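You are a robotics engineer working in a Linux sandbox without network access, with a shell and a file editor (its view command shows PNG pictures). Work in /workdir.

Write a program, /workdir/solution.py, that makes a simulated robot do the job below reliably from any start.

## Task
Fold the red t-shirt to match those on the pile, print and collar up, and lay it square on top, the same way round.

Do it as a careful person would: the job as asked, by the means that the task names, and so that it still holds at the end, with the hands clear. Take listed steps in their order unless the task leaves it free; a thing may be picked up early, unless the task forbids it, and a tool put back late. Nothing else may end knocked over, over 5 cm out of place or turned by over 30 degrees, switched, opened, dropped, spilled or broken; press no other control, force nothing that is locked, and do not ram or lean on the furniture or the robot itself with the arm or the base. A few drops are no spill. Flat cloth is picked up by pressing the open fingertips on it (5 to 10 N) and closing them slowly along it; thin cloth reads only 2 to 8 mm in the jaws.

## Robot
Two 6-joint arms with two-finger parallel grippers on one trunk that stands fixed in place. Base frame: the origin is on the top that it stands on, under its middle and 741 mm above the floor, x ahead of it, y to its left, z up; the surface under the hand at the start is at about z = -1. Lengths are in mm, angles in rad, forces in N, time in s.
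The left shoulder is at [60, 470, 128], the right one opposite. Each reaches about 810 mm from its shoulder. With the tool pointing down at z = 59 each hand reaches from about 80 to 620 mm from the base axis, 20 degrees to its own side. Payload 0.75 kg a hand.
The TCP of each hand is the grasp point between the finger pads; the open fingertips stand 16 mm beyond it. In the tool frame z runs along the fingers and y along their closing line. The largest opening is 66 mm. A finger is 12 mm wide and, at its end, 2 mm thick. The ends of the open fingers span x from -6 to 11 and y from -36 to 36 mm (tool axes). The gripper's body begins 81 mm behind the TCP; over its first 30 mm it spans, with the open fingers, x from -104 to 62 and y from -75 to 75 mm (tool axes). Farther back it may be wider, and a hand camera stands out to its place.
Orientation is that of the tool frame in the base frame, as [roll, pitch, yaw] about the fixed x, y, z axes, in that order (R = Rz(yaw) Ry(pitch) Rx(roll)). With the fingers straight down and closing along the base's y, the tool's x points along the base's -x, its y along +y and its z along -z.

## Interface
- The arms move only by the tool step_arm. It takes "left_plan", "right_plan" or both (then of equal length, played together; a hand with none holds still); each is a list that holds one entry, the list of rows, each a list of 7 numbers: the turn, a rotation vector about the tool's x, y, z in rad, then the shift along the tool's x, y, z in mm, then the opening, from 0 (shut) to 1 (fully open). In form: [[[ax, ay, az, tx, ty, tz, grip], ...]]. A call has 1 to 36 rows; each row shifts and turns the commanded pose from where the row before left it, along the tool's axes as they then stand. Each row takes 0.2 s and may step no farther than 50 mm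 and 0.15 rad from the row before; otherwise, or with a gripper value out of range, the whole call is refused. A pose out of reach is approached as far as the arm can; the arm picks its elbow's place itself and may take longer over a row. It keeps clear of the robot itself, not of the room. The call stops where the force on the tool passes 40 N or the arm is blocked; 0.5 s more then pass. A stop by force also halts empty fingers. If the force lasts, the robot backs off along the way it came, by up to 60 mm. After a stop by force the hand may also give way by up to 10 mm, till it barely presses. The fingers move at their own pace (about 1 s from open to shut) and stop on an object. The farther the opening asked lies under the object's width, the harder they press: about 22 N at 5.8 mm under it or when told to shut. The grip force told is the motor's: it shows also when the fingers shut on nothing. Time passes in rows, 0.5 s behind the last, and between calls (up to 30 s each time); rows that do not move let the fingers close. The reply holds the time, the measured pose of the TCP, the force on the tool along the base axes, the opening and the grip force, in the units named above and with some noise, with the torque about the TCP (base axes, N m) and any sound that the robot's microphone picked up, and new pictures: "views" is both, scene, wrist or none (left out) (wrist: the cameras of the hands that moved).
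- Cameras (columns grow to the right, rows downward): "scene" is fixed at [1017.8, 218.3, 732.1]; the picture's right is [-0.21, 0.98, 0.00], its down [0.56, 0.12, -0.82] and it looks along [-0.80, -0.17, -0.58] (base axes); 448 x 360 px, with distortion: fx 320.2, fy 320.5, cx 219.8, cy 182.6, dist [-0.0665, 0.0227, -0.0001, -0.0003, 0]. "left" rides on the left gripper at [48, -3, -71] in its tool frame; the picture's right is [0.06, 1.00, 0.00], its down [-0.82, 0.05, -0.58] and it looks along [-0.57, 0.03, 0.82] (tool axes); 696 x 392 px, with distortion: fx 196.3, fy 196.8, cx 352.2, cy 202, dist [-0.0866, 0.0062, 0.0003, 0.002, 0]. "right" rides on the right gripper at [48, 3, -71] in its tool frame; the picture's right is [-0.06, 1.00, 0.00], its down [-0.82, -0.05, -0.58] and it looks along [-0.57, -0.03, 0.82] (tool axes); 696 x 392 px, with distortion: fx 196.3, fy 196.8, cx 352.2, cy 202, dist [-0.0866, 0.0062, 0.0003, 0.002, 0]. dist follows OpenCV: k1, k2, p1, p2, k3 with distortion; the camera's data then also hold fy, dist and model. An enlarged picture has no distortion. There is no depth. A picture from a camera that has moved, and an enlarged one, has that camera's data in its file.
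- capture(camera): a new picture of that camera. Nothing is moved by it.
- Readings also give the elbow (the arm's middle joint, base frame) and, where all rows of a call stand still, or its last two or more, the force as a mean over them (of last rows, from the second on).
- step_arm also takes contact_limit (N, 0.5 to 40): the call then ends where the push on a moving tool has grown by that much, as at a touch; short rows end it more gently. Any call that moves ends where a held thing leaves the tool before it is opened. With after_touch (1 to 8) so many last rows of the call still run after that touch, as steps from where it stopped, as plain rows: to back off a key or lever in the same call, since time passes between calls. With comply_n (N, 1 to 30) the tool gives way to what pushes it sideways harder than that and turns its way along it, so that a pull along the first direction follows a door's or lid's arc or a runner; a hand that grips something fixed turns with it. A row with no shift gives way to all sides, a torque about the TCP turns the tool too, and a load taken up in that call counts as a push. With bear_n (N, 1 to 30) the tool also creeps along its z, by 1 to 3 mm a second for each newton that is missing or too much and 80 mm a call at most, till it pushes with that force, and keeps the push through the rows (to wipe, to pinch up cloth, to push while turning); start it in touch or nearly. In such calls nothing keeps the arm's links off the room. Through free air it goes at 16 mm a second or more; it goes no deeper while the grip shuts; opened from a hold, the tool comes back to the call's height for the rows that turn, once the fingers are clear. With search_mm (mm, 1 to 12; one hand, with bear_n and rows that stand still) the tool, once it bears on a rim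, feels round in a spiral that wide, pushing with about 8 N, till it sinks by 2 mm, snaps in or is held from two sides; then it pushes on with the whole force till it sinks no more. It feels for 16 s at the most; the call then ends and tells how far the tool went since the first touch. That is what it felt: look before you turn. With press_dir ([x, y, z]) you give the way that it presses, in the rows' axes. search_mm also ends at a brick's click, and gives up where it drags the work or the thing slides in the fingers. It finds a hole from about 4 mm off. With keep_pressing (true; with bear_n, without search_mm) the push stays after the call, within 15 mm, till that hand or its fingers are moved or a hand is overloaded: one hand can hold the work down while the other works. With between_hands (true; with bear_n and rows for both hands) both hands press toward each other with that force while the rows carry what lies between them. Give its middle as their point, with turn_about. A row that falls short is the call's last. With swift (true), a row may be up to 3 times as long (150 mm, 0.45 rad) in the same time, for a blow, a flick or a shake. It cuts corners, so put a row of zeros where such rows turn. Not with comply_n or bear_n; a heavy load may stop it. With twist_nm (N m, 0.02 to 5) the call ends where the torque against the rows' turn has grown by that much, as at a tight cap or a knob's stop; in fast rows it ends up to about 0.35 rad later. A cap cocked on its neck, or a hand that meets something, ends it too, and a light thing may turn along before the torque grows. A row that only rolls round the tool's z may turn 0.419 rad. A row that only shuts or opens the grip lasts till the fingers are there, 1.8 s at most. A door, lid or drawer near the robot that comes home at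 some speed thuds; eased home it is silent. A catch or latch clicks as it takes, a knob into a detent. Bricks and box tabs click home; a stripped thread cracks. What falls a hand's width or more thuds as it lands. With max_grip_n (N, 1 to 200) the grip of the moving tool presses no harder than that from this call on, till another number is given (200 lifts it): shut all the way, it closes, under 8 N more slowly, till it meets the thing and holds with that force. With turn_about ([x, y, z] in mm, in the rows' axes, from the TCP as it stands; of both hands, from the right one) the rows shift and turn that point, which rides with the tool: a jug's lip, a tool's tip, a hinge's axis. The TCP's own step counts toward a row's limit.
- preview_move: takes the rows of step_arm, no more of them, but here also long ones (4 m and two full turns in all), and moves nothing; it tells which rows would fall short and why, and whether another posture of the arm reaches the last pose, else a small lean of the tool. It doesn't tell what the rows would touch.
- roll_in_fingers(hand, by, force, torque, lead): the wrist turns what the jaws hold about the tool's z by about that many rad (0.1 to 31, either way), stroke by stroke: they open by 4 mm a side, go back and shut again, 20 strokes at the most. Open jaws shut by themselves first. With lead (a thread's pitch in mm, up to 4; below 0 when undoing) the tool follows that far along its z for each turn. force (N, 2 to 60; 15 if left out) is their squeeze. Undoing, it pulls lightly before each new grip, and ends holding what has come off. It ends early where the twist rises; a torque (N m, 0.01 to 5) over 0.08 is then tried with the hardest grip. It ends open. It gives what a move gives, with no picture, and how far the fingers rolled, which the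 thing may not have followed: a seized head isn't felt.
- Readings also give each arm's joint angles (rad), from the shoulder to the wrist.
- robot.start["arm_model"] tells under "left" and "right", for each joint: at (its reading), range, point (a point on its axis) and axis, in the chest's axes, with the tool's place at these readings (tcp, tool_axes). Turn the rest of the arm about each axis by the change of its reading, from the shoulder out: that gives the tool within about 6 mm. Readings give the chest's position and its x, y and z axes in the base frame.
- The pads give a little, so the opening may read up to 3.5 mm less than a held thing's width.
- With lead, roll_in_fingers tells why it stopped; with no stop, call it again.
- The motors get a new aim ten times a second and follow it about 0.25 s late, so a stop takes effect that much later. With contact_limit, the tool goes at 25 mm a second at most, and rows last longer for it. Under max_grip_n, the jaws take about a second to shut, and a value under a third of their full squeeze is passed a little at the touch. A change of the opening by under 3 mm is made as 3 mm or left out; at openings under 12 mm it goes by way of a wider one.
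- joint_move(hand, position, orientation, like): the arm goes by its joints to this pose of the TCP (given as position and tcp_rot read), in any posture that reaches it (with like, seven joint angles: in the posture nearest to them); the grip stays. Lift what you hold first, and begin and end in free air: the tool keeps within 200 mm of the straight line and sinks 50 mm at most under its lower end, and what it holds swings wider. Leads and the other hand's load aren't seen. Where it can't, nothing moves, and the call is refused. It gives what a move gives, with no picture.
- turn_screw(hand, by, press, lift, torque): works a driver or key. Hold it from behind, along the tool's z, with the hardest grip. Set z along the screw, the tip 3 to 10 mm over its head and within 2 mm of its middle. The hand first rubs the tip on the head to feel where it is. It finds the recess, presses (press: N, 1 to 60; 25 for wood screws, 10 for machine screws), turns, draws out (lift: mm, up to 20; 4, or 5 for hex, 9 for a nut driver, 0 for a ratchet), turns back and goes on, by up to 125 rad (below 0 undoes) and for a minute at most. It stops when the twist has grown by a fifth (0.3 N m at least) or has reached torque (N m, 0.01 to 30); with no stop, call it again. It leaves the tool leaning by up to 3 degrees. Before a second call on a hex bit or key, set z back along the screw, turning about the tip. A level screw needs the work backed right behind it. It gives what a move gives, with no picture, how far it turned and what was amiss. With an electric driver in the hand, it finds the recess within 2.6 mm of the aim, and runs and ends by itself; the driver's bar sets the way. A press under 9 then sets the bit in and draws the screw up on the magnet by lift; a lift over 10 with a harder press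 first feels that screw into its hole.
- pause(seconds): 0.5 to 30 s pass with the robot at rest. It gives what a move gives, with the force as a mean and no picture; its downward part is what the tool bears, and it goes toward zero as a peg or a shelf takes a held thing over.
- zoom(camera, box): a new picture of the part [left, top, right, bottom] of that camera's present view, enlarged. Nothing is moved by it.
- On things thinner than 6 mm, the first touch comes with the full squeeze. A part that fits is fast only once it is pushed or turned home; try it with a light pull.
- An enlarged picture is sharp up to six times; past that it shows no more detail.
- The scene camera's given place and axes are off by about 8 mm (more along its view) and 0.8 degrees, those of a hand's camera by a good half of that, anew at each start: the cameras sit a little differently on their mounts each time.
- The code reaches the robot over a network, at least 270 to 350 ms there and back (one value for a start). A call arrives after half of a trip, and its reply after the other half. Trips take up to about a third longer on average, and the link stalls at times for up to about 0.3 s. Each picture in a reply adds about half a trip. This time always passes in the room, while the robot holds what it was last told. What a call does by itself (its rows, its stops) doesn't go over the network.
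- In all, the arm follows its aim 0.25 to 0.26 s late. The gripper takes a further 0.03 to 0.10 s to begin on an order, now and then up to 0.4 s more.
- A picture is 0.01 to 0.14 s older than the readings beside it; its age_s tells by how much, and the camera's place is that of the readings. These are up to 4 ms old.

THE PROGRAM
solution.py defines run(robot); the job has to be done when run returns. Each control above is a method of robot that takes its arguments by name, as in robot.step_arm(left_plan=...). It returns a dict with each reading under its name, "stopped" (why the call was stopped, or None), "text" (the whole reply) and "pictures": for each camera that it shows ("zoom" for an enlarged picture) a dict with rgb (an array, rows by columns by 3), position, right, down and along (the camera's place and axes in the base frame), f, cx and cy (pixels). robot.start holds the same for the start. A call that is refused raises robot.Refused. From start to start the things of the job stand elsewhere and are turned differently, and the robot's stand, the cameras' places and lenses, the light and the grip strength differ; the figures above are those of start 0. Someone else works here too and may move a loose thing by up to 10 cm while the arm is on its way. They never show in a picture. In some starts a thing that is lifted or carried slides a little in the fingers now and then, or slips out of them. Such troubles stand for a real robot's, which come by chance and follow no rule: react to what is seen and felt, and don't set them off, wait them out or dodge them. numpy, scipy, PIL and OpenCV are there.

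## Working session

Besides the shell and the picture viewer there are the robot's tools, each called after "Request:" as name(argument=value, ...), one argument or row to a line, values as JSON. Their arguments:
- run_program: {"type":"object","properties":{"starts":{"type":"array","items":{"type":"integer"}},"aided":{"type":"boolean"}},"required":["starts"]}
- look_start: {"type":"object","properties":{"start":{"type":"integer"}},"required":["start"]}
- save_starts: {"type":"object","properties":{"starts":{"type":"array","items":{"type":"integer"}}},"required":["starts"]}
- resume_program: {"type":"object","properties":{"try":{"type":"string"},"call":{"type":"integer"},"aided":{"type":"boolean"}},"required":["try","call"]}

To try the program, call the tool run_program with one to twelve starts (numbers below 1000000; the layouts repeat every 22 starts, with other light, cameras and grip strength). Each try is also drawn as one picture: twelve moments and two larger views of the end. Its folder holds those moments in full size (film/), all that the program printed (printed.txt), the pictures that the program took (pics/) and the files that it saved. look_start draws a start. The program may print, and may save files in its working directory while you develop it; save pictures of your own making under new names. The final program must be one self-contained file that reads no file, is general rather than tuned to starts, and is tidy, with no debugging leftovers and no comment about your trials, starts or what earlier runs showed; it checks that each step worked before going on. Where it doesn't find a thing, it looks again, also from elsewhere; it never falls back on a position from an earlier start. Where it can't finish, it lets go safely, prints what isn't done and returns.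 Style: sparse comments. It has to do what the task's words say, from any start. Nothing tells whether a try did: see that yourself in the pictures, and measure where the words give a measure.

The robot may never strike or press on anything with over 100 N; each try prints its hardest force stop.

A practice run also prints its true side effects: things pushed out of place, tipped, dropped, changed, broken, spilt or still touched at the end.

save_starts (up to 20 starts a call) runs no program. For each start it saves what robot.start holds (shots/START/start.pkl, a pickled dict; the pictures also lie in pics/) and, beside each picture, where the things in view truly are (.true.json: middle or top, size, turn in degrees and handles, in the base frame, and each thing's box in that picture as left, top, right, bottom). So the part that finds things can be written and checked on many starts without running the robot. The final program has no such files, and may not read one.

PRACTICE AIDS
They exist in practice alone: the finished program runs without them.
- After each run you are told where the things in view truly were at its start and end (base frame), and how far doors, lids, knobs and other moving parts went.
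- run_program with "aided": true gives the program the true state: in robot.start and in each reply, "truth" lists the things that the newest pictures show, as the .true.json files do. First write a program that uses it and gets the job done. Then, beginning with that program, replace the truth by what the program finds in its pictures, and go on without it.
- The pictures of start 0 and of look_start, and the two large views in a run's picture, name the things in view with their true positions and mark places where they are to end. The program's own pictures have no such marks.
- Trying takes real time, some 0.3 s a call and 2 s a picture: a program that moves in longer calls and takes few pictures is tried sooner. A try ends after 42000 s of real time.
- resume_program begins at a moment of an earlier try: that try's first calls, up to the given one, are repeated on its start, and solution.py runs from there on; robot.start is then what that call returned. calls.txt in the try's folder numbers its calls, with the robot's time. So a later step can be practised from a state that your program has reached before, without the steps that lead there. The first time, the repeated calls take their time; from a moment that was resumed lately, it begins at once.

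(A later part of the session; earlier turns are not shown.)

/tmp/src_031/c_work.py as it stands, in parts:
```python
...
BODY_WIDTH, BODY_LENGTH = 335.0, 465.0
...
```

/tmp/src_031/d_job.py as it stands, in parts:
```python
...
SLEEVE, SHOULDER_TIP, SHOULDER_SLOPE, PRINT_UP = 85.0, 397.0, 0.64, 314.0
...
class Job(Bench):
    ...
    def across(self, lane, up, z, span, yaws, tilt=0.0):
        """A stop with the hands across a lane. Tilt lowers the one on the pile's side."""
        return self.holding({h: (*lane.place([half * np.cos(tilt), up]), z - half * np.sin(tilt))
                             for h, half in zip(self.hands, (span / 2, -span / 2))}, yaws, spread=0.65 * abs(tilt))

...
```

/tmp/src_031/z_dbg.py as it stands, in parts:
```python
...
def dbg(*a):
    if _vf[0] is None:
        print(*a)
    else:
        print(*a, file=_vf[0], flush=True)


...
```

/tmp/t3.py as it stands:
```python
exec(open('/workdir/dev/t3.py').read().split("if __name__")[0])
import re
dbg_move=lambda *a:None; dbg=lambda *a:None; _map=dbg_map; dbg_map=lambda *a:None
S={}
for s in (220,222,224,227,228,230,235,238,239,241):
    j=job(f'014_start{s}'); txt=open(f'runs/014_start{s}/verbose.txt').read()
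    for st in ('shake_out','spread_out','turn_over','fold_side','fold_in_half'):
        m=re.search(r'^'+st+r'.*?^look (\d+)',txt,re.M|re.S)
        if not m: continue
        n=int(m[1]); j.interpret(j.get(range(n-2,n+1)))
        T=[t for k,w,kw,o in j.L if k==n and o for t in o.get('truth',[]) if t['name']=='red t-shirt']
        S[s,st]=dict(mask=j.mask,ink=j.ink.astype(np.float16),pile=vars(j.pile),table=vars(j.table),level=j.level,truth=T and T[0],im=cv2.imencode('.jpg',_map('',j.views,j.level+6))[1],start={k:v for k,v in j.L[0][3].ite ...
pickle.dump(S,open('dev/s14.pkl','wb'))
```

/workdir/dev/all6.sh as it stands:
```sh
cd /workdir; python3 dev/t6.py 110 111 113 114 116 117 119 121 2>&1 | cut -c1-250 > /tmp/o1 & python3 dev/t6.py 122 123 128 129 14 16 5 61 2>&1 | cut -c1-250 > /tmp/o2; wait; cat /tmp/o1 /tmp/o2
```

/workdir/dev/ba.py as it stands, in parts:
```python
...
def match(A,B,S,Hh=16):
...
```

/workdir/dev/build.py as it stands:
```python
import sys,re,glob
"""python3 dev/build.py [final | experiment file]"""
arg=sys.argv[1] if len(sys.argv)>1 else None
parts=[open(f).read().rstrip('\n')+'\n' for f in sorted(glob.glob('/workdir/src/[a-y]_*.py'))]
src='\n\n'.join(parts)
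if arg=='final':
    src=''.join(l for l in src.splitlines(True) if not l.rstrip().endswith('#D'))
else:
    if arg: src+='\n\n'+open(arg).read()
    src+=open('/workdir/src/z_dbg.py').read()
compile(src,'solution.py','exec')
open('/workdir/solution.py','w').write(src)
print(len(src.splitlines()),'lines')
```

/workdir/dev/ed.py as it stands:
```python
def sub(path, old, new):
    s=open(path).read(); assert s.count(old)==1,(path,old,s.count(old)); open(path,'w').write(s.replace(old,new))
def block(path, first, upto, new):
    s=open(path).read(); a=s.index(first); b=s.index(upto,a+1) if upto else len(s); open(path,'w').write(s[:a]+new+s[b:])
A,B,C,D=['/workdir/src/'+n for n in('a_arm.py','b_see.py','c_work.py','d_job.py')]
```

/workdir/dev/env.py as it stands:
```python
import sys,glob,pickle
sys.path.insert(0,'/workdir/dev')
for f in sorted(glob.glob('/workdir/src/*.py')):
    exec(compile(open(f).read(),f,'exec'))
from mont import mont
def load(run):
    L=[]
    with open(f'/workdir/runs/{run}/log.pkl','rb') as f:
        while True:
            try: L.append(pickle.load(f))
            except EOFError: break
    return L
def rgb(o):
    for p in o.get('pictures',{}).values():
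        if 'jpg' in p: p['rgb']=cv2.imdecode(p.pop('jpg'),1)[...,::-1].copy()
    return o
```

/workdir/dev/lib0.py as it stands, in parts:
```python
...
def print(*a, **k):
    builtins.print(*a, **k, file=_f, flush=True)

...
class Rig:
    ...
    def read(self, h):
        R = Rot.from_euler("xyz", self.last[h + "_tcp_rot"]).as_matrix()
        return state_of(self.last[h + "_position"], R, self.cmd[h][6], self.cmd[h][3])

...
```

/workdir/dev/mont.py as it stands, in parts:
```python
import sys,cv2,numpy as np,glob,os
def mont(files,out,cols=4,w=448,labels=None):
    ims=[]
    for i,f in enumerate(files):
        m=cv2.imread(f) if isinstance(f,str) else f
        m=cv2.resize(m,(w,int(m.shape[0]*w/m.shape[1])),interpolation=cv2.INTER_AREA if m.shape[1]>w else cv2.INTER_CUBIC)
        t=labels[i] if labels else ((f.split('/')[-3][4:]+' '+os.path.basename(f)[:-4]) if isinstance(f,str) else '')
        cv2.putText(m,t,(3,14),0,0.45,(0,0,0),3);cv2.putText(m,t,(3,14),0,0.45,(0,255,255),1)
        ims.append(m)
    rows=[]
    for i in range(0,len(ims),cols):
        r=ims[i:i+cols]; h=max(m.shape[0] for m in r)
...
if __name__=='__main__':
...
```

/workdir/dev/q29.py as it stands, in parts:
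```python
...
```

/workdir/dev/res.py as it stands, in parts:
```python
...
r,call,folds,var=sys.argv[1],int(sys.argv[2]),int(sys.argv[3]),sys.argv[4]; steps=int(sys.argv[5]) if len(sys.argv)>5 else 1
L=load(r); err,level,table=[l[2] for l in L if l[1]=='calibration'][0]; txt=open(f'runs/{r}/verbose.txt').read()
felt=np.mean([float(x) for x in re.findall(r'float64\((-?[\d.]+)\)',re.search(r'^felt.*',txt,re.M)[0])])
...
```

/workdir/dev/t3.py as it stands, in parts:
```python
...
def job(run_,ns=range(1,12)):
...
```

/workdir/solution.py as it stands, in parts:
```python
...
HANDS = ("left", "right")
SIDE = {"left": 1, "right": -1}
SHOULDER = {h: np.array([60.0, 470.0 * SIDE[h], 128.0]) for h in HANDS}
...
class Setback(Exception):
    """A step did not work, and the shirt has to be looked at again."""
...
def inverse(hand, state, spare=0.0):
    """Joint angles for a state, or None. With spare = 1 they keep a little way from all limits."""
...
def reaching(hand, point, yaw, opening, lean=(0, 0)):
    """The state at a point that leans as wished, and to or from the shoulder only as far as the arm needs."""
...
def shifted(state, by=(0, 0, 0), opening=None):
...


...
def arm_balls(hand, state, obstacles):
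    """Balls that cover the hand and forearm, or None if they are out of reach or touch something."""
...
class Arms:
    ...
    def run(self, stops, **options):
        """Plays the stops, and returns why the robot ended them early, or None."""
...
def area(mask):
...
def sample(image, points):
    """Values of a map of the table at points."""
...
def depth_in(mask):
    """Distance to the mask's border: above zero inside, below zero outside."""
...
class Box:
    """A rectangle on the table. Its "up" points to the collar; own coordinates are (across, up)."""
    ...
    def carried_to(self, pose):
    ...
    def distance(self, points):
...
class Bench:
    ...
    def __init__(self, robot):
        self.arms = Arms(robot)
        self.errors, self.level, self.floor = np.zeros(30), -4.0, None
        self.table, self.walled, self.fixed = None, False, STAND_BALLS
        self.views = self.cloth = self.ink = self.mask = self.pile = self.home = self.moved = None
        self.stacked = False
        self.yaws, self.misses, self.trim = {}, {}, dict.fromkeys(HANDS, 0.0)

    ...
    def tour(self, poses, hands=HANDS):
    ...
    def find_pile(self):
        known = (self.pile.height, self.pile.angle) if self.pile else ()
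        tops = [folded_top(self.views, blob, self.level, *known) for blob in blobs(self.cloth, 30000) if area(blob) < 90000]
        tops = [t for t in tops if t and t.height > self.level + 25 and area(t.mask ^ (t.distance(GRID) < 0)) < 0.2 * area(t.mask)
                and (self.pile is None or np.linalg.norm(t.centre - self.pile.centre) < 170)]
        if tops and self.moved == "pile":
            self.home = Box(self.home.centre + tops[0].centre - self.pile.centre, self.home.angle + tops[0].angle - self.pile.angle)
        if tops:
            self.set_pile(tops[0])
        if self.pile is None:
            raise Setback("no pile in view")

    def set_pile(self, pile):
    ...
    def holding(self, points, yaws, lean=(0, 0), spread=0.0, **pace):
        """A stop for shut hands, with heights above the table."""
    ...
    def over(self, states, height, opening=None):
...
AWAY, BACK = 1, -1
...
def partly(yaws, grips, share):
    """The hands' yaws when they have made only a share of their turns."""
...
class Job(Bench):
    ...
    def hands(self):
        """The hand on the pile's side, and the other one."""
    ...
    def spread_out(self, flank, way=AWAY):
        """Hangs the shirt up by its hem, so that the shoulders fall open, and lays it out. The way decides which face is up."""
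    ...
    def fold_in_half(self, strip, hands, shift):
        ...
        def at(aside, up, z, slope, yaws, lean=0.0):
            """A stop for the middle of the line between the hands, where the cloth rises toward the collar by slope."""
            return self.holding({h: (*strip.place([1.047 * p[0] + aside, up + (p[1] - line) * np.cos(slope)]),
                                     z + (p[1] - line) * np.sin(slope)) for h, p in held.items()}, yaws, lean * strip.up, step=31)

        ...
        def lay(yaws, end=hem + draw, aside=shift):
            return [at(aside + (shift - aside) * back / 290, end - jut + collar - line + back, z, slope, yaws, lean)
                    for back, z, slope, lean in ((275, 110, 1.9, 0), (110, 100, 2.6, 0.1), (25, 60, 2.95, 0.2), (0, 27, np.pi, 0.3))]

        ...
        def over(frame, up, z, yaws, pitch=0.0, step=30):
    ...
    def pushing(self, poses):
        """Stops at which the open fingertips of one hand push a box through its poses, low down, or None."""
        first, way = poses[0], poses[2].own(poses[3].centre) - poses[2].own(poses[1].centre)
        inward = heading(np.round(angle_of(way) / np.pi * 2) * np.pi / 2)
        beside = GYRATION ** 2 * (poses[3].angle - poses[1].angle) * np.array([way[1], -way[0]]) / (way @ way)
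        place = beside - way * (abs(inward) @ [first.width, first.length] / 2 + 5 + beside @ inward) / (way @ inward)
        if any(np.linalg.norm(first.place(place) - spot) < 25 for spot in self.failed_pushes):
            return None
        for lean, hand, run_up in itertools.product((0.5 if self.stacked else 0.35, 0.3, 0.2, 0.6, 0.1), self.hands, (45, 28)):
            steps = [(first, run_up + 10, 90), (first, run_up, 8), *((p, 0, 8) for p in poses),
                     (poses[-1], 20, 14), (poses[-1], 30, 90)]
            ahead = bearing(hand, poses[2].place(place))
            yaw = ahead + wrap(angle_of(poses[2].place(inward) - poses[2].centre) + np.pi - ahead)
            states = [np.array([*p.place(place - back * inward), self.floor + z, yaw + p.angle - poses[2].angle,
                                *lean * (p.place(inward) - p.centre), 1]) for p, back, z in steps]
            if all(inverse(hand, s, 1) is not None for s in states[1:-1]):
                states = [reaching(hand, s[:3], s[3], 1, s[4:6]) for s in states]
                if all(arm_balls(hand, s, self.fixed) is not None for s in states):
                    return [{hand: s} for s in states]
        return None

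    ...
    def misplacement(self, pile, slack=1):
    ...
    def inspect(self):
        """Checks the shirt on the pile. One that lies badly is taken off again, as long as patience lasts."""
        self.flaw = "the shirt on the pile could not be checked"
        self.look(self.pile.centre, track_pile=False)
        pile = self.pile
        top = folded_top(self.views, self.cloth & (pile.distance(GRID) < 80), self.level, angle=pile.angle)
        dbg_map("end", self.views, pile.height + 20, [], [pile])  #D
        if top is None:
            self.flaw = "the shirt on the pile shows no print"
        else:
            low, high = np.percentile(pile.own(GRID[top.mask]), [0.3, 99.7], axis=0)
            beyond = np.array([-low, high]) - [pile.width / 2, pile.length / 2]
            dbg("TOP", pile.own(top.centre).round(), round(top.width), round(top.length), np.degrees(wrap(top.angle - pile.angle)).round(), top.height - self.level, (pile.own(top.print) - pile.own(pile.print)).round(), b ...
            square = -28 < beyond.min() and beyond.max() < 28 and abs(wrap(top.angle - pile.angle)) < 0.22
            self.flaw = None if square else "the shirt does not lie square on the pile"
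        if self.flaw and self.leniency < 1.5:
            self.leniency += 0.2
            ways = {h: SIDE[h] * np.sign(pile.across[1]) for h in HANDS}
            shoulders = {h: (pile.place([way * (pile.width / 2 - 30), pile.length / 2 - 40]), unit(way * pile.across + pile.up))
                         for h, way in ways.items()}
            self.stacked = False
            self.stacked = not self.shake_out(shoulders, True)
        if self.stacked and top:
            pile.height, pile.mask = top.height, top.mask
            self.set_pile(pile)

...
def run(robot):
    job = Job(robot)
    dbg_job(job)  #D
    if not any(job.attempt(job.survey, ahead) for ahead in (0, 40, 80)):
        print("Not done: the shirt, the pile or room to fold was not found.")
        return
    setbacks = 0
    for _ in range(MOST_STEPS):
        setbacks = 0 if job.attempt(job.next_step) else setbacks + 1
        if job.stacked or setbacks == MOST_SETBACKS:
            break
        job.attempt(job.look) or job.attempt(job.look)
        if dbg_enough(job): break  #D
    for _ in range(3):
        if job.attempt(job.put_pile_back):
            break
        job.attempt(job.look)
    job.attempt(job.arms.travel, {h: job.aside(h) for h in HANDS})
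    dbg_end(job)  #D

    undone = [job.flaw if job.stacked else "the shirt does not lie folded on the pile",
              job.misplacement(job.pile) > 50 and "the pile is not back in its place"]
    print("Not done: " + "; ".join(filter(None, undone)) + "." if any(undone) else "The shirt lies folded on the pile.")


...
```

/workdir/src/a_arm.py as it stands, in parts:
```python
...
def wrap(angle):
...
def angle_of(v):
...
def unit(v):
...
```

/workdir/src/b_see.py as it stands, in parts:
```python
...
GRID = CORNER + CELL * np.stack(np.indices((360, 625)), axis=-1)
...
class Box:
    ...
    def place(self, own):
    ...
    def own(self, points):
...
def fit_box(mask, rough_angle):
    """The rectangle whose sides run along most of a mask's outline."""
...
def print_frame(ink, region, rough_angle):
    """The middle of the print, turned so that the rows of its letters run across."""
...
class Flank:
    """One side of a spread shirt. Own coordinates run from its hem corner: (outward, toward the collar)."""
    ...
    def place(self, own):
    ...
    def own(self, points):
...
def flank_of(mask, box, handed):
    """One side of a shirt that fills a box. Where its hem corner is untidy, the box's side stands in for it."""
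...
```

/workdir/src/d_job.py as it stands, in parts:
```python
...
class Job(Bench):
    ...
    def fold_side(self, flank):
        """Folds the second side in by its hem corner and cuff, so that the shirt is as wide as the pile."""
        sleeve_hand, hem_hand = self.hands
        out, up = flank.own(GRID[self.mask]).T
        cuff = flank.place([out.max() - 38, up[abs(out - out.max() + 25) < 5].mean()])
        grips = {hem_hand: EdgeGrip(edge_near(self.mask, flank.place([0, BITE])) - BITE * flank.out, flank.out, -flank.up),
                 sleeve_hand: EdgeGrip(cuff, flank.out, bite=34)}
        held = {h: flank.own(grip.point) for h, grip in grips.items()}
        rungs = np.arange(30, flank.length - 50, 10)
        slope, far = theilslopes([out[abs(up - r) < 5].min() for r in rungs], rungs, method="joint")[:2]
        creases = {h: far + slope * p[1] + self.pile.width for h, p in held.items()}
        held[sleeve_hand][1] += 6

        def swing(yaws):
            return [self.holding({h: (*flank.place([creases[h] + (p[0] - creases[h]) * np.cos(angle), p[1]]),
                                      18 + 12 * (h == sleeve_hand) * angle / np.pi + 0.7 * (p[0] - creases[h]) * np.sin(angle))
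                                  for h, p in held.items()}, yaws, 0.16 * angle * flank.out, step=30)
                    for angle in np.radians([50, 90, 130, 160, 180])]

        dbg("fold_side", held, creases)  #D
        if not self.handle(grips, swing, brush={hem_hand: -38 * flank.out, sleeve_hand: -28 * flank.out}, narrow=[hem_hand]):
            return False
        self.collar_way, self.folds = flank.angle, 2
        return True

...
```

```bash
cd /workdir && cat > dev/q30.py <<'E'
"""what at the spread stage foretells the neck's distance from the first crease"""
exec(open('/workdir/dev/env.py').read())
R=[]
for d in sys.argv[1:]:
    try: ms=pickle.load(open(d+'/masks.pkl','rb'))
    except FileNotFoundError: continue
    for k,m in enumerate(ms[:-2]):
        if not(m['stage']=='spread_out' and ms[k+1]['stage']=='turn_over' and ms[k+2]['stage']=='fold_side'): continue
        M=m['mask']; ink=m['ink'].astype(np.float32); side=np.sign(m['pile']['centre'][1])
        box=fit_box(M,m['laid']); far=flank_of(M,box,-side); chest=print_frame(ink,M,far.angle)
        U=Flank(chest.place([0,-PRINT_UP]),chest.angle,far.handed); out,up=U.own(GRID[M]).T
        inset=(BODY_WIDTH-m['pile']['width'])/2-5; line=BODY_WIDTH/2-inset
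        top=up[abs(out-line)<3].max(); N=U.own(np.array(m['truth']['neck'][:2]))
        m2=ms[k+1]; b=fit_box(m2['mask'],m2['laid']); s=np.sign(b.across[0]); a,u=b.own(GRID[m2['mask']]).T; a=a*s
        N2=b.own(np.array(m2['truth']['neck'][:2]))*[s,1]; cr=np.mean([a[abs(u-u.max()+r)<6].min() for r in(70,150)])
        row=[N2[0]-cr, top, up.max(), N[0], N[1], np.degrees(wrap(chest.angle-far.angle))*far.handed, U.own(far.corner)[0], out[up>up.max()-40].mean(), out[up>250].max(), a.max()-cr, np.ptp(u)]
        R.append(row); print(d[5:8],d[14:].ljust(5),np.round(row).astype(int))
R=np.array(R); print('crease top upmax Nout Nup dang corner topmid sleeve | reach len'); print(R.mean(0).round(),R.std(0).round(1)); print(np.corrcoef(R.T)[0].round(2))
for cols in ([1],[1,7],[1,2,7,8],[1,3],[9],[9,10]):
    X=np.c_[R[:,cols]-R[:,cols].mean(0),np.ones(len(R))]; c=np.linalg.lstsq(X,R[:,0],rcond=None)[0]; print(cols,c.round(2),(X@c-R[:,0]).std().round(1))
E
python3 dev/q30.py runs/025_* runs/030_* runs/031_*
```

```text
025 881   [110 438 457  10 433  -6 146   5 219 363 463]
025 883   [ 79 428 444  16 414  -6 152  -6 180 351 470]
025 884   [104 435 465  11 454  -1 164  -1 214 363 465]
025 886   [ 98 441 457  11 454  -4 164   6 207 364 471]
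025 887   [ 98 438 468  14 453  -4 162   6 214 356 467]
025 891   [ 84 446 469   6 458  -4 163  20 235 345 468]
025 892   [ 88 436 466  25 449  -1 161  12 202 349 475]
025 898   [ 99 452 468   5 461  -7 159   7 214 358 472]
025 900   [107 425 457   5 450  -4 156  -1 167 371 470]
030 1004  [111 423 477  17 457  -7 160  -4 215 363 458]
030 1005  [ 87 441 465  15 464  -5 155   9 229 348 461]
030 1006  [102 427 473  12 457  -3 159 -10 225 364 470]
030 1007  [ 82 431 455  11 447  -2 158   6 197 350 455]
030 1009  [ 85 429 450  14 393  -5 154  -3 181 361 469]
030 992   [ 93 431 456  11 459  -2 160   3 188 362 455]
030 998   [101 414 469   3 451   2 166   7 212 365 478]
031 1101  [108 456 478  -6 470 -13 152  27 246 368 470]
031 1113  [ 86 457 485 -14 477 -10 146  27 226 355 476]
031 1157  [117 443 464 -42 451  -2 163  19 223 378 474]
031 1307  [120 448 477 -23 463 -12 141  21 224 371 470]
031 1982  [100 445 466   2 456  -3 167  21 217 340 467]
031 1985  [113 434 465   5 462  -5 161   0 215 367 462]
031 1993  [103 457 484 -21 473  -8 150  10 226 362 477]
031 1995  [ 95 427 452  10 425  -8 162  -6 193 356 471]
031 1996  [128 418 456   1 451  -4 167  -6 192 371 458]
031 2000  [ 90 438 465  12 463  -3 164   7 207 362 467]
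crease top upmax Nout Nup dang corner topmid sleeve | reach len
[100. 437. 465.   4. 452.  -5. 158.   7. 210. 360. 468.] [12.3 11.3 10.  14.3 17.7  3.3  6.7 10.2 18.1  8.7  6.3]
[ 1.   -0.09  0.24 -0.47  0.27 -0.17  0.03 -0.02  0.19  0.74 -0.09]
[1] [-0.1  99.54] 12.3
[1, 7] [-0.19  0.14 99.54] 12.2
[1, 2, 7, 8] [-0.39  0.38 -0.07  0.15 99.54] 11.4
[1, 3] [-0.45 -0.57 99.54] 9.9
[9] [ 1.05 99.54] 8.2
[9, 10] [ 1.06 -0.27 99.54] 8.1
```

```bash
cd /workdir && cat > dev/q31.py <<'E'
"""strip and packet widths against the sleeve's reach after the first fold"""
exec(open('/workdir/dev/env.py').read())
R=[]
for d in sys.argv[1:]:
    try: ms=pickle.load(open(d+'/masks.pkl','rb'))
    except FileNotFoundError: continue
    for k,m in enumerate(ms[:-2]):
        if not(m['stage']=='turn_over' and ms[k+1]['stage']=='fold_side' and ms[k+2]['stage']=='fold_in_half'): continue
        row=[]
        for i in range(3):
            m2=ms[k+i]; b=fit_box(m2['mask'],m2['laid']); s=np.sign(b.across[0]); a,u=b.own(GRID[m2['mask']]).T; a=a*s
            N2=b.own(np.array(m2['truth']['neck'][:2]))*[s,1]
            lo=lambda rs:np.mean([a[abs(u-r)<6].min() for r in rs]); hi=lambda rs:np.mean([a[abs(u-r)<6].max() for r in rs])
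            T=[u.max()-70,u.max()-150] if i<2 else [u.min()+50,u.min()+80]; H=[u.min()+30,u.min()+80] if i<2 else [u.max()-30,u.max()-60]
            if i==0: row+=[a.max()-lo(T),m['pile']['width'],hi(H)-lo(H),hi([u.min()+230])-lo([u.min()+230])]
            else: row+=[hi(T)-lo(T),hi(H)-lo(H),N2[0]-(hi(T+H)+lo(T+H))/2]
        R.append(row); print(d[5:8],d[14:].ljust(5),np.round(row).astype(int))
R=np.array(R); print('reach pileW hemW chestW | strip top hem neck | packet collarend foldend neck'); print(R.mean(0).round(),R.std(0).round(1))
for t in (4,5,6,7,8,9):
  for cols in ([0,1],[0,1,3]):
    X=np.c_[R[:,cols]-R[:,cols].mean(0),np.ones(len(R))]; c=np.linalg.lstsq(X,R[:,t],rcond=None)[0]; print(t,cols,c.round(2),(X@c-R[:,t]).std().round(1))
E
python3 dev/q31.py runs/025_* runs/030_* runs/031_*
```

```text
025 881   [363 206 260 265 193 190  18 188 201  15]
025 883   [351 208 262 267 205 201 -11 203 211 -15]
025 884   [363 207 257 258 196 197  15 198 203  12]
025 886   [364 206 274 280 202 198  -3 198 214   1]
025 887   [356 206 265 274 201 193   5 202 204  -2]
025 891   [345 212 272 276 207 210 -12 203 219 -27]
025 892   [349 211 245 270 207 198  -6 219 219 -18]
025 893   [335 210 261 240 203 206 -26 205 205 -16]
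025 898   [358 205 266 274 193 198   6 187 203   7]
025 900   [371 206 266 270 192 191  16 210 200   9]
030 1003  [348 204 263 260 208 207 -19 200 219 -24]
030 1003  [337 204 254 256 196 204   4 193 218  29]
030 1004  [363 206 262 279 204 205  13 200 212   4]
030 1005  [348 214 279 255 211 208  -7 218 227  -7]
030 1006  [364 206 257 274 201 189   2 200 206  13]
030 1007  [350 210 262 267 203 214 -12 209 222 -20]
030 1009  [361 199 273 280 196 185   6 192 197   4]
030 990   [362 207 272 306 199 187  37 197 216  24]
030 992   [362 209 262 275 203 202  -2 206 214  -5]
030 995   [329 207 267 245 210 211  -7 205 217 -14]
030 998   [365 213 270 278 204 203   5 209 214  15]
030 999   [367 209 273 274 204 204  27 204 213  37]
031 1101  [368 205 241 269 190 208  14 193 217  12]
031 1113  [355 205 247 269 191 189  -3 192 205  -8]
031 1157  [378 208 258 282 193 198  24 193 202  28]
031 1307  [371 208 265 283 200 205  25 199 207  24]
031 1329  [354 207 269 273 196 190  10 192 205   2]
031 1982  [340 212 264 275 203 198   6 205 210  -4]
031 1985  [367 204 269 274 195 190  17 196 198  27]
031 1993  [362 205 269 279 194 198   9 197 202   2]
031 1995  [356 210 271 281 209 198   0 217 219   1]
031 1996  [371 207 263 278 190 198  35 200 208  45]
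031 2000  [362 208 264 267 197 207  -4 200 208  -8]
reach pileW hemW chestW | strip top hem neck | packet collarend foldend neck
[357. 207. 264. 271. 200. 199.   6. 201. 210.   4.] [11.1  3.   8.2 11.7  6.1  7.5 14.6  7.9  7.5 17.6]
4 [0, 1] [ -0.24   0.93 199.92] 4.4
4 [0, 1, 3] [ -0.29   0.92   0.08 199.92] 4.3
5 [0, 1] [ -0.2    0.96 199.45] 6.3
5 [0, 1, 3] [ -0.03   1.02  -0.25 199.45] 5.9
6 [0, 1] [ 0.9  -0.37  5.55] 10.2
6 [0, 1, 3] [ 0.66 -0.46  0.36  5.55] 9.7
7 [0, 1] [ -0.08   1.76 200.93] 5.5
7 [0, 1, 3] [ -0.05   1.77  -0.03 200.93] 5.5
8 [0, 1] [ -0.23   1.12 210.03] 5.8
8 [0, 1, 3] [ -0.3    1.09   0.11 210.03] 5.8
9 [0, 1] [ 0.96 -0.78  4.32] 13.4
9 [0, 1, 3] [ 0.94 -0.79  0.03  4.32] 13.3
```

```bash
cd /workdir && python3 - <<'E'
exec(open('dev/ed.py').read())
sub(D,'''        creases = {h: far + slope * p[1] + self.pile.width for h, p in held.items()}
''','''        # A first fold that came out narrow is matched by a narrow second one, to keep the collar in the middle.
        surplus = out.max() - far - slope * held[sleeve_hand][1] - (BODY_WIDTH + SLEEVE - self.flap)
        creases = {h: far + slope * p[1] + self.pile.width + np.clip(0.6 * surplus, -4, 12) for h, p in held.items()}
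''')
sub(D,'''dbg("fold_side", held, creases)''','''dbg("fold_side", round(surplus), held, creases)''')
E
grep -c "finer" src/a_arm.py; grep -c "warm | self.cloth" src/b_see.py
for s in 1113 1157 1993; do echo == $s; grep "^look\|^shove\|^stack\|SETBACK\|stopped" runs/031_start$s/verbose.txt | sed 's/array//g' | cut -c1-210 | awk 'NR<=3 || NR>8'; done
```

```text
3
1
== 1113
look 11 area 27750.0 pile [ 210. -198.] -36.0 204 223 36 [ -2. -57.]
shove {'right': ([ 101.6770445 , -149.32434064,   -2.07859688,    2.51814683,    0.08118715,   -0.05838362,    1.        ])} 110 20 [ 315. -252.] -1.0
look 23 area 27537.5 pile [ 326. -254.] -4.0 204 224 36 [ -1. -56.]
look 74 area 88543.75 pile [ 326. -254.] -4.0 204 224 36 [ -1. -56.]
look 85 area 46443.75 pile [ 326. -254.] -4.0 205 224 36 [ -1. -56.]
stack [247.25616457  42.36628663] 1.4231529007142838 204.72509466195856 231.7420237396181 -1.498958603182395 {'left': np.float64(-103.29183006526496), 'right': np.float64(102.4039191821733)} 158 -38
look 100 area 0.0 pile [ 326. -254.] -4.0 205 224 36 [ -1. -56.]
shove {'right': ([ 439.30089726, -311.10748537,   -2.07859688,   -0.0758057 ,   -0.49856406,    0.03786656,    1.        ])} 140 7 [ 208. -193.] -33.0
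look 109 area 0.0 pile [ 165. -213.] -26.0 206 214 68 [-15. -24.]
shove {'right': ([  56.85451356, -178.59515968,   -2.07859688,    2.68796   ,    0.44943054,   -0.21911684,    1.        ])} 51 25 [ 209. -223.] -32.0
look 118 area 0.0 pile [ 194. -234.] -30.0 205 215 68 [-15. -23.]
== 1157
look 11 area 28056.25 pile [ 156. -247.] -35.0 208 224 36 [ -3. -58.]
shove {'right': ([  25.10026523, -229.43828477,    4.89119666,    2.52479353,    0.24472023,   -0.17352812,    1.        ])} 94 35 [ 319. -257.] -7.0
look 23 area 28368.75 pile [ 322. -299.] -15.0 205 224 36 [ -1. -55.]
look 84 area 48431.25 pile [ 321. -300.] -14.0 206 224 36 [ -2. -56.]
shove {'right': ([ 366.02553214, -421.68265693,    4.89119666,   -1.8097685 ,    0.08284645,    0.34005362,    1.        ])} 85 0 [ 323. -255.] 9.0
look 93 area 48087.5 pile [ 332. -255.] 2.0 205 224 36 [ -1. -57.]
stack [272.30617783  59.77147498] 1.5232839287648618 202.15742147232316 237.7097473491043 -1.4844291524340898 {'left': np.float64(-98.21069729611811), 'right': np.float64(99.75984367624808)} 168 -42
look 108 area 0.0 pile [ 332. -255.] 2.0 205 224 36 [ -1. -57.]
shove {'right': ([ 450.06376595, -274.57864465,    4.89119666,    0.03885478,   -0.49962262,   -0.0194225 ,    1.        ])} 188 35 [ 173. -220.] -26.0
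look 117 area 0.0 pile [ 149. -218.] -14.0 211 219 70 [  0. -14.]
shove {'right': ([  48.30023365, -150.5434543 ,    4.89119666,    2.88988694,    0.2905467 ,   -0.07471689,    1.        ])} 37 12 [ 204. -242.] -32.0
look 126 area 0.0 pile [ 208. -234.] -21.0 211 217 70 [ -1. -11.]
shove {'right': ([ 307.75979813, -290.47439061,    4.89119666,   -0.3597195 ,   -0.4679978 ,    0.17600585,    1.        ])} 59 36 [ 167. -216.] -26.0
look 135 area 0.0 pile [ 144. -208.] -15.0 212 220 70 [  1. -16.]
== 1993
look 11 area 27806.25 pile [ 210. -198.] -35.0 206 221 36 [ -2. -56.]
shove {'right': ([ 101.56445958, -150.5118378 ,   -0.98282028,    2.5253297 ,    0.08160441,   -0.05779896,    1.        ])} 110 19 [ 315. -251.] -1.0
look 23 area 27675.0 pile [ 326. -257.] -5.0 205 225 36 [ -1. -56.]
look 84 area 50081.25 pile [ 326. -257.] -5.0 205 226 36 [ -1. -56.]
stack [275.61769997  35.19137201] 1.5281241630933733 203.06447252751656 249.29477997586957 -1.6142002891024856 {'left': np.float64(-101.34982389869133), 'right': np.float64(101.36683319485003)} 172 -45
look 99 area 0.0 pile [ 326. -257.] -5.0 205 226 36 [ -1. -56.]
shove {'right': ([ 439.44190295, -315.19533316,   -0.98282028,   -0.08607613,   -0.49814887,    0.04298494,    1.        ])} 141 5 [ 208. -195.] -34.0
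look 108 area 0.0 pile [ 180. -213.] -21.0 214 240 62 [ -6. -24.]
```

```bash
cd /workdir && cat > dev/q32.py <<'E'
"""pushes: true move of the top slab against the aimed move"""
exec(open('/workdir/dev/env.py').read())
import re
R=[]; H=[]
for r in sys.argv[1:]:
    r=r.replace('runs/',''); lines=open(f'runs/{r}/verbose.txt').read().splitlines(); L=load(r)
    def slab(n):
        T=[t for k,w,_,o in L if o and k<=n for t in o.get('truth',[]) if 'folded' in t['name']]
        p=max(T[-2:],key=lambda x:x['centre'][2]); return np.array(p['centre'][:2]),p['yaw']
    last=None; pend=None; stacked=0; first=None
    for l in lines:
        if l.startswith('stack'): stacked=1
        m=re.match(r'look (\d+) area \S+ pile \[ *([-\d.]+) +([-\d.]+) *\] ([-\d.]+)',l)
        if m:
            cur=(int(m[1]),np.array([float(m[2]),float(m[3])]),float(m[4])); first=first or cur
            if pend:
                a,b=slab(last[0]),slab(cur[0]); d=pend[0]-last[1]; u=unit(d); e=b[0]-a[0]-d; da=(pend[1]-last[2]+180)%360-180
                face=int(np.round(wrap(angle_of(d)-np.radians(last[2]))/np.pi*2))%4
                R.append([face,stacked,np.linalg.norm(d),e@u,u[0]*e[1]-u[1]*e[0],da,(b[1]-a[1]+180)%360-180]); pend=None
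            last=cur
        m=re.match(r'shove .*\} \d+ \d+ \[ *([-\d.]+) +([-\d.]+) *\] ([-\d.]+)',l)
        if m: pend=(np.array([float(m[1]),float(m[2])]),float(m[3]))
    if stacked:
        a,b=slab(first[0]),slab(9999); H.append((r[9:],round(np.linalg.norm(a[0]-b[0])),round((b[1]-a[1]+180)%360-180)))
R=np.array(R)
for f in range(4):
  for s in (0,1):
    X=R[(R[:,0]==f)&(R[:,1]==s)]
    if len(X): print(f,s,len(X),'over',X[:,3].mean().round(),X[:,3].std().round(),'aside',X[:,4].mean().round(),X[:,4].std().round(),'turn gain',(X[:,5]@X[:,6]/(X[:,5]@X[:,5])).round(2),(X[:,6]-X[:,5]).std().round())
print(H)
E
python3 dev/q32.py runs/030_* runs/031_*
```

```text
0 0 7 over 7.0 3.0 aside -11.0 16.0 turn gain 0.85 3.0
0 1 3 over -3.0 6.0 aside -5.0 9.0 turn gain 0.45 5.0
1 0 12 over -5.0 4.0 aside 5.0 11.0 turn gain 0.83 3.0
1 1 3 over -4.0 2.0 aside 3.0 1.0 turn gain 0.93 0.0
2 0 4 over 7.0 6.0 aside -10.0 5.0 turn gain 1.05 2.0
2 1 4 over 15.0 8.0 aside 17.0 14.0 turn gain 0.69 1.0
3 0 3 over -1.0 4.0 aside 11.0 17.0 turn gain 0.96 1.0
3 1 9 over -1.0 5.0 aside 1.0 10.0 turn gain 0.78 1.0
[('1004', 20, 4), ('1005', 29, -6), ('1006', 4, -4), ('1007', 9, -3), ('1009', 8, -6), ('990', 0, 0), ('992', 16, -8), ('998', 18, -4), ('999', 0, 0), ('1101', 11, 8), ('1113', 36, 7), ('1157', 34, 16), ('1307', 0, 0), ('1329', 0, 0), ('1982', 21, -6), ('1985', 12, -1), ('1993', 27, 11), ('1995', 30, -4), ('1996', 4, -4), ('2000', 17, -6)]
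```

```bash
cd /workdir && python3 - <<'E'
exec(open('dev/ed.py').read())
sub(C,'''        if tops and self.moved == "pile":
            self.home = Box(self.home.centre + tops[0].centre - self.pile.centre, self.home.angle + tops[0].angle - self.pile.angle)
        if tops:
            self.set_pile(tops[0])
        if self.pile is None:
            raise Setback("no pile in view")
''','''        for pile in tops[:1]:
            if self.stacked and self.beneath:
                pile = self.pile.carried_to(Box(pile.place(self.beneath.centre), pile.angle + self.beneath.angle))
            if self.moved == "pile":
                self.home = Box(self.home.centre + pile.centre - self.pile.centre, self.home.angle + pile.angle - self.pile.angle)
            self.set_pile(pile)
        if self.pile is None:
            raise Setback("no pile in view")
''')
sub(C,'''        self.stacked = False
        self.yaws,''','''        self.stacked, self.beneath = False, None
        self.yaws,''')
sub(D,'''            pile.height, pile.mask = top.height, top.mask
''','''            pile.height, self.beneath = top.height, Box(top.own(pile.centre), pile.angle - top.angle)
''')
sub(D,'''abs(inward) @ [first.width, first.length] / 2 + 5''','''abs(inward) @ [first.width, self.packet_length] / 2 + 4''')
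sub(D,'''    undone = [job.flaw if job.stacked else "the shirt does not lie folded on the pile",
              job.misplacement(job.pile) > 50 and "the pile is not back in its place"]
''','''    astray = np.linalg.norm(job.pile.centre - job.home.centre) > 50 or abs(wrap(job.pile.angle - job.home.angle)) > 0.5
    undone = [job.flaw if job.stacked else "the shirt does not lie folded on the pile", astray and "the pile is not back in its place"]
''')
E
sh dev/all6.sh 2>&1 | cut -c1-12,75-220; python3 dev/q29.py | tail -3; python3 dev/build.py final && awk '{ if (length($0)>130) n++; if (length($0)>m) m=length($0) } END {print n, m}' solution.py; grep -n "dbg\|VAR\|traceback" solution.py
```

```text
##### 110 [2, -405], 98, 47, 55) 275 622 shake spread turnUP turnDOWN again side unstrip half unpack stack off [289. 250.] 169 1 0 258.9 11
##### 111 [ 405], -98, 46, 55) 295 602 push SHAKE-FAILS spread turnUP turnDOWN again side unstrip half unpack stack off push [ 288. -280.] 16 12 12 253.1 13
##### 113 [3 -405], 98, 40, 55) 295 602 shake spread turnUP turnDOWN again side unstrip half unpack push stack off push [391. 230.] -205 7 1 287.7 15
##### 114 [3, -405], 98, 47, 55) 295 602 push shake spread turnUP turnDOWN again side unstrip half unpack stack off push [304. 262.] 180 19 1 281.8 14
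##### 116 [1 -405], 98, 47, 55) 295 602 shake spread turnUP turnDOWN again side unstrip half unpack stack off [192. 261.] -153 38 0 259.7 16
##### 117 [3, -405], 98, 44, 55) 295 602 push shake spread turnUP turnDOWN again side unstrip half unpack push stack off push push [347. 236.] -188 6 4 299.9 
##### 119 [ 405], -98, 47, 55) 295 602 shake spread turnUP turnDOWN again side unstrip half unpack stack OFF-FAILS [ 212. -262.] -15 15 0 233.5 11
##### 121 [3 -405], 98, 47, 55) 295 602 shake spread turnUP turnDOWN again side unstrip half unpack push stack off push [310. 244.] 174 0 2 287.4 15
##### 122 [3 -412], 102, 51, 55) 305 601 shake spread turnUP turnDOWN again side unstrip half unpack push stack off push [298. 259.] 170 1 2 286.1 15
##### 123 [ 405], -98, 44, 55) 280 617 push shake spread turnUP turnDOWN again side unstrip half unpack stack off push [ 307. -247.] 2 0 2 281.2 14
##### 128 [2, -405], 98, 47, 55) 295 602 shake spread turnUP turnDOWN again side unstrip half unpack push stack off push [309. 233.] -177 0 10 281.5 14
##### 129 [2, -405], 98, 46, 55) 285 612 push shake spread turnUP turnDOWN again side unstrip half unpack stack off push [274. 257.] -169 13 1 277.8 14
##### 14 [22 -412], 102, 52, 55) 305 599 push shake spread turnUP turnDOWN again side unstrip half unpack push stack off push [291. 267.] 160 2 6 294.9 16
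##### 16 [35 -405], 98, 47, 55) 295 602 shake spread turnUP turnDOWN again side unstrip half unpack push stack off push [327. 250.] 160 0 1 281.9 14
##### 5 [261-405], 98, 47, 55) 280 617 push shake spread turnUP turnDOWN again side unstrip half unpack stack off push [303. 237.] -180 0 1 280.2 14
##### 61 [33 -405], 98, 48, 55) 295 602 shake spread turnUP turnDOWN again side unstrip half unpack push stack off push [309. 257.] 167 2 1 280.2 15
scene [-423.   -2.  968.] [0. 0. 0. 0.] [0. 0. 0. 0.] [0.82 0.81 0.79 0.78]
right [ 278. -196.  507.] [1. 1. 1. 1.] [1. 1. 1. 1.] [0.94 0.94 0.94 0.94]
left [272. 196. 510.] [1. 1. 1. 1.] [1. 1. 1. 1.] [0.92 0.92 0.92 0.91]
1589 lines
11 139Traceback (most recent call last):
  File "/workdir/dev/q29.py", line 16, in <module>
    mont(ims,'pics/a.png',2,800)
    ~~~~^^^^^^^^^^^^^^^^^^^^^^^^
  File "/workdir/dev/mont.py", line 15, in mont
    cv2.imwrite(out,np.vstack(rows))
                    ~~~~~~~~~^^^^^^
    return _nx.concatenate(arrs, 0, dtype=dtype, casting=casting)
           ~~~~~~~~~~~~~~~^^^^^^^^^^^^^^^^^^^^^^^^^^^^^^^^^^^^^^^
ValueError: need at least one array to concatenate
```

```bash
cd /workdir && awk 'length($0)>128 {print FILENAME": "$0}' solution.py | cut -c13-
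```

```text
 FINGER = np.array([[x * (10.5 + 0.25 * back), y * (4 + 0.5 * back), -back] for x in (1, -1) for y in (0, 1) for back in (-1, 55)])
         darker += list((sample(grey, outer) < sample(grey, inner) - 0.2)[(sample(wood, inner) > 0.9) & (sample(grey, outer) > 1)])
         if flank.straight and 185 < flank.width < 375 and flank.length > max(220, 490 - flank.width) and area(printed < 150) < 600:
     return np.min([np.linalg.norm(points, axis=-1) - 60, *(Box(SHOULDER[h][:2], 0, 216, 210).distance(points) for h in HANDS)], axis=0)
             room = np.min([self.room(ring), -sample(depth_in(self.mask), ring), 190 - abs(ring[:, 1] * SIDE[h] - 330) / 1.5], axis=0)
             views += self.tour([(max(x + dx, 260), max(abs(y) + dy, 60), 200, 0, 0) for dx, dy in ((-40, -90), (90, 0), (-40, 90))],
         tops = [t for t in tops if t and t.height > self.level + 25 and area(t.mask ^ (t.distance(GRID) < 0)) < 0.2 * area(t.mask)
                 self.home = Box(self.home.centre + pile.centre - self.pile.centre, self.home.angle + pile.angle - self.pile.angle)
             balls = None if inverse(hand, shifted(state, (0, 0, 22)), 1) is None else arm_balls(hand, state, self.arms.obstacles)
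             states = {h: reaching(h, s[:3], s[3], s[6], kept * s[4:6] + spread * unit(middle - s[:2])) for h, s in wished.items()}
             shut = {h: shifted(s, (*-grips[h].follow * grips[h].outward, self.trim[h] - 3 * scooping), 0) for h, s in down.items()}
             why = arms.run([shut | {"rows": 6 if scooping else 1}] + [{"rows": 4}] * (scooping or again) + [self.over(shut, 30)])
                 self.arms.run([self.holding({h: (max(s[0], 220), s[1], max(share * (s[2] - self.floor), 30)) for h, s in goals.items()},
             return [self.across(aloft, 0, 380, wide - 15, yaws, wide / 435)] + [self.across(lane, up, z, wide, yaws) for up, z in (
                                 0, z, span, partly(yaws, grips, share)) for share, z in ((0, 250), (0.3, 440), (0.7, 490), (1, 480))]
         goals = {h: spots[np.argmin(np.linalg.norm(spots - [ahead, half * SIDE[h] - 70 * SIDE[self.hands[0]]], axis=1) + crowded)]
                                      z + (p[1] - line) * np.sin(slope)) for h, p in held.items()}, yaws, lean * strip.up, step=31)
                     for back, z, slope, lean in ((275, 110, 1.9, 0), (110, 100, 2.6, 0.1), (25, 60, 2.95, 0.2), (0, 27, np.pi, 0.3))]
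             if self.print_area < 1500 and far.straight and far.width > BODY_WIDTH - 45 and far.up[0] < -0.5 and self.spread_out(far, BACK):
     undone = [job.flaw if job.stacked else "the shirt does not lie folded on the pile", astray and "the pile is not back in its place"]
```

```bash
cd /workdir && python3 - <<'E'
exec(open('dev/ed.py').read())
sub(B,'''FINGER = np.array([[x * (10.5 + 0.25 * back), y * (4 + 0.5 * back), -back] for x in (1, -1) for y in (0, 1) for back in (-1, 55)])''',
'''FINGER = np.array([[x * (10.5 + 0.25 * back), y * (4 + 0.5 * back), -back]
                   for x, y, back in itertools.product((1, -1), (0, 1), (-1, 55))])''')
sub(B,'''        darker += list((sample(grey, outer) < sample(grey, inner) - 0.2)[(sample(wood, inner) > 0.9) & (sample(grey, outer) > 1)])''',
'''        seen = (sample(wood, inner) > 0.9) & (sample(grey, outer) > 1)
        darker += list((sample(grey, outer) < sample(grey, inner) - 0.2)[seen])''')
sub(B,'''        if flank.straight and 185 < flank.width < 375 and flank.length > max(220, 490 - flank.width) and area(printed < 150) < 600:''',
'''        large = 185 < flank.width < 375 and flank.length > max(220, 490 - flank.width)
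        if flank.straight and large and area(printed < 150) < 600:''')
sub(C,'''    return np.min([np.linalg.norm(points, axis=-1) - 60, *(Box(SHOULDER[h][:2], 0, 216, 210).distance(points) for h in HANDS)], axis=0)''',
'''    plates = [Box(SHOULDER[h][:2], 0, 216, 210).distance(points) for h in HANDS]
    return np.min([np.linalg.norm(points, axis=-1) - 60, *plates], axis=0)''')
sub(C,'''            room = np.min([self.room(ring), -sample(depth_in(self.mask), ring), 190 - abs(ring[:, 1] * SIDE[h] - 330) / 1.5], axis=0)''',
'''            handy = 190 - abs(ring[:, 1] * SIDE[h] - 330) / 1.5
            room = np.min([self.room(ring), -sample(depth_in(self.mask), ring), handy], axis=0)''')
sub(C,'''            views += self.tour([(max(x + dx, 260), max(abs(y) + dy, 60), 200, 0, 0) for dx, dy in ((-40, -90), (90, 0), (-40, 90))],
                               HANDS[:1] if y > 0 else HANDS[1:])''',
'''            poses = [(max(x + dx, 260), max(abs(y) + dy, 60), 200, 0, 0) for dx, dy in ((-40, -90), (90, 0), (-40, 90))]
            views += self.tour(poses, HANDS[:1] if y > 0 else HANDS[1:])''')
sub(C,'''        tops = [t for t in tops if t and t.height > self.level + 25 and area(t.mask ^ (t.distance(GRID) < 0)) < 0.2 * area(t.mask)
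''','''        tops = [t for t in tops if t and t.height > self.level + 25
                and area(t.mask ^ (t.distance(GRID) < 0)) < 0.2 * area(t.mask)
''')
sub(C,'''                self.home = Box(self.home.centre + pile.centre - self.pile.centre, self.home.angle + pile.angle - self.pile.angle)''',
'''                self.home = Box(self.home.centre + pile.centre - self.pile.centre,
                                self.home.angle + pile.angle - self.pile.angle)''')
sub(C,'''            balls = None if inverse(hand, shifted(state, (0, 0, 22)), 1) is None else arm_balls(hand, state, self.arms.obstacles)
''','''            if inverse(hand, shifted(state, (0, 0, 22)), 1) is None:
                continue
            balls = arm_balls(hand, state, self.arms.obstacles)
''')
sub(C,'''            states = {h: reaching(h, s[:3], s[3], s[6], kept * s[4:6] + spread * unit(middle - s[:2])) for h, s in wished.items()}''',
'''            states = {h: reaching(h, s[:3], s[3], s[6], kept * s[4:6] + spread * unit(middle - s[:2]))
                      for h, s in wished.items()}''')
sub(C,'''            shut = {h: shifted(s, (*-grips[h].follow * grips[h].outward, self.trim[h] - 3 * scooping), 0) for h, s in down.items()}
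            why = arms.run([shut | {"rows": 6 if scooping else 1}] + [{"rows": 4}] * (scooping or again) + [self.over(shut, 30)])''',
'''            shut = {h: shifted(s, (*-grips[h].follow * grips[h].outward, self.trim[h] - 3 * scooping), 0)
                    for h, s in down.items()}
            rest = [{"rows": 4}] if scooping or again else []
            why = arms.run([shut | {"rows": 6 if scooping else 1}, *rest, self.over(shut, 30)])''')
sub(C,'''                self.arms.run([self.holding({h: (max(s[0], 220), s[1], max(share * (s[2] - self.floor), 30)) for h, s in goals.items()},
                                            {h: s[3] for h, s in states.items()}, step=30) for share in (0.8, 0)])''',
'''                descent = [{h: (max(s[0], 220), s[1], max(share * (s[2] - self.floor), 30)) for h, s in goals.items()}
                           for share in (0.8, 0)]
                self.arms.run([self.holding(points, {h: s[3] for h, s in states.items()}, step=30) for points in descent])''')
sub(D,'''            return [self.across(aloft, 0, 380, wide - 15, yaws, wide / 435)] + [self.across(lane, up, z, wide, yaws) for up, z in (
                (100, 450), (-20, 400), (-20, 330), (300, 50), (315, 30), (290, 12))]''',
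'''            course = ((100, 450), (-20, 400), (-20, 330), (300, 50), (315, 30), (290, 12))
            return [self.across(aloft, 0, 380, wide - 15, yaws, wide / 435),
                    *(self.across(lane, up, z, wide, yaws) for up, z in course)]''')
sub(D,'''                                0, z, span, partly(yaws, grips, share)) for share, z in ((0, 250), (0.3, 440), (0.7, 490), (1, 480))]''',
'''                                0, z, span, partly(yaws, grips, share))
                    for share, z in ((0, 250), (0.3, 440), (0.7, 490), (1, 480))]''')
sub(D,'''        goals = {h: spots[np.argmin(np.linalg.norm(spots - [ahead, half * SIDE[h] - 70 * SIDE[self.hands[0]]], axis=1) + crowded)]
                 for h in HANDS}''',
'''        wished = {h: [ahead, half * SIDE[h] - 70 * SIDE[self.hands[0]]] for h in HANDS}
        goals = {h: spots[np.argmin(np.linalg.norm(spots - wished[h], axis=1) + crowded)] for h in HANDS}''')
sub(D,'''            return self.holding({h: (*strip.place([1.047 * p[0] + aside, up + (p[1] - line) * np.cos(slope)]),
                                     z + (p[1] - line) * np.sin(slope)) for h, p in held.items()}, yaws, lean * strip.up, step=31)''',
'''            points = {h: (*strip.place([1.047 * a + aside, up + (u - line) * np.cos(slope)]), z + (u - line) * np.sin(slope))
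                      for h, (a, u) in held.items()}
            return self.holding(points, yaws, lean * strip.up, step=31)''')
sub(D,'''            return [at(aside + (shift - aside) * back / 290, end - jut + collar - line + back, z, slope, yaws, lean)
                    for back, z, slope, lean in ((275, 110, 1.9, 0), (110, 100, 2.6, 0.1), (25, 60, 2.95, 0.2), (0, 27, np.pi, 0.3))]''',
'''            course = ((275, 110, 1.9, 0), (110, 100, 2.6, 0.1), (25, 60, 2.95, 0.2), (0, 27, np.pi, 0.3))
            return [at(aside + (shift - aside) * back / 290, end - jut + collar - line + back, z, slope, yaws, lean)
                    for back, z, slope, lean in course]''')
sub(D,'''            if self.print_area < 1500 and far.straight and far.width > BODY_WIDTH - 45 and far.up[0] < -0.5 and self.spread_out(far, BACK):''',
'''            hem_lies_far = far.straight and far.width > BODY_WIDTH - 45 and far.up[0] < -0.5
            if self.print_area < 1500 and hem_lies_far and self.spread_out(far, BACK):''')
sub(D,'''on the pile", astray and "the pile is not back in its place"]''','''on the pile",
              astray and "the pile is not back in its place"]''')
E
sh dev/all6.sh 2>&1 | cut -c1-10,90-220; python3 dev/build.py final && awk 'length($0)>128' solution.py; rm -rf /tmp/src_032; cp -r src /tmp/src_032; cp solution.py /tmp/final_032.py
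```

```text
##### 110 , 55) 275 622 shake spread turnUP turnDOWN again side unstrip half unpack stack off [289. 250.] 169 1 0 258.9 11
##### 111 55) 295 602 push SHAKE-FAILS spread turnUP turnDOWN again side unstrip half unpack stack off push [ 288. -280.] 16 12 12 253.1 13
##### 113  55) 295 602 shake spread turnUP turnDOWN again side unstrip half unpack push stack off push [391. 230.] -205 7 1 287.7 14
##### 114 , 55) 295 602 push shake spread turnUP turnDOWN again side unstrip half unpack stack off push [304. 262.] 180 19 1 281.8 13
##### 116  55) 295 602 shake spread turnUP turnDOWN again side unstrip half unpack stack off [192. 261.] -153 38 0 259.7 15
##### 117 , 55) 295 602 push shake spread turnUP turnDOWN again side unstrip half unpack push stack off push push [347. 236.] -188 6 4 299.9 
##### 119 55) 295 602 shake spread turnUP turnDOWN again side unstrip half unpack stack OFF-FAILS [ 212. -262.] -15 15 0 233.5 11
##### 121  55) 295 602 shake spread turnUP turnDOWN again side unstrip half unpack push stack off push [310. 244.] 174 0 2 287.4 14
##### 122 , 55) 305 601 shake spread turnUP turnDOWN again side unstrip half unpack push stack off push [298. 259.] 170 1 2 286.1 16
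##### 123 55) 280 617 push shake spread turnUP turnDOWN again side unstrip half unpack stack off push [ 307. -247.] 2 0 2 281.2 14
##### 128 , 55) 295 602 shake spread turnUP turnDOWN again side unstrip half unpack push stack off push [309. 233.] -177 0 10 281.5 13
##### 129 , 55) 285 612 push shake spread turnUP turnDOWN again side unstrip half unpack stack off push [274. 257.] -169 13 1 277.8 13
##### 14 [, 55) 305 599 push shake spread turnUP turnDOWN again side unstrip half unpack push stack off push [291. 267.] 160 2 6 294.9 15
##### 16 [ 55) 295 602 shake spread turnUP turnDOWN again side unstrip half unpack push stack off push [327. 250.] 160 0 1 281.9 13
##### 5 [255) 280 617 push shake spread turnUP turnDOWN again side unstrip half unpack stack off push [303. 237.] -180 0 1 280.2 13
##### 61 [ 55) 295 602 shake spread turnUP turnDOWN again side unstrip half unpack push stack off push [309. 257.] 167 2 1 280.2 14
1608 lines
```

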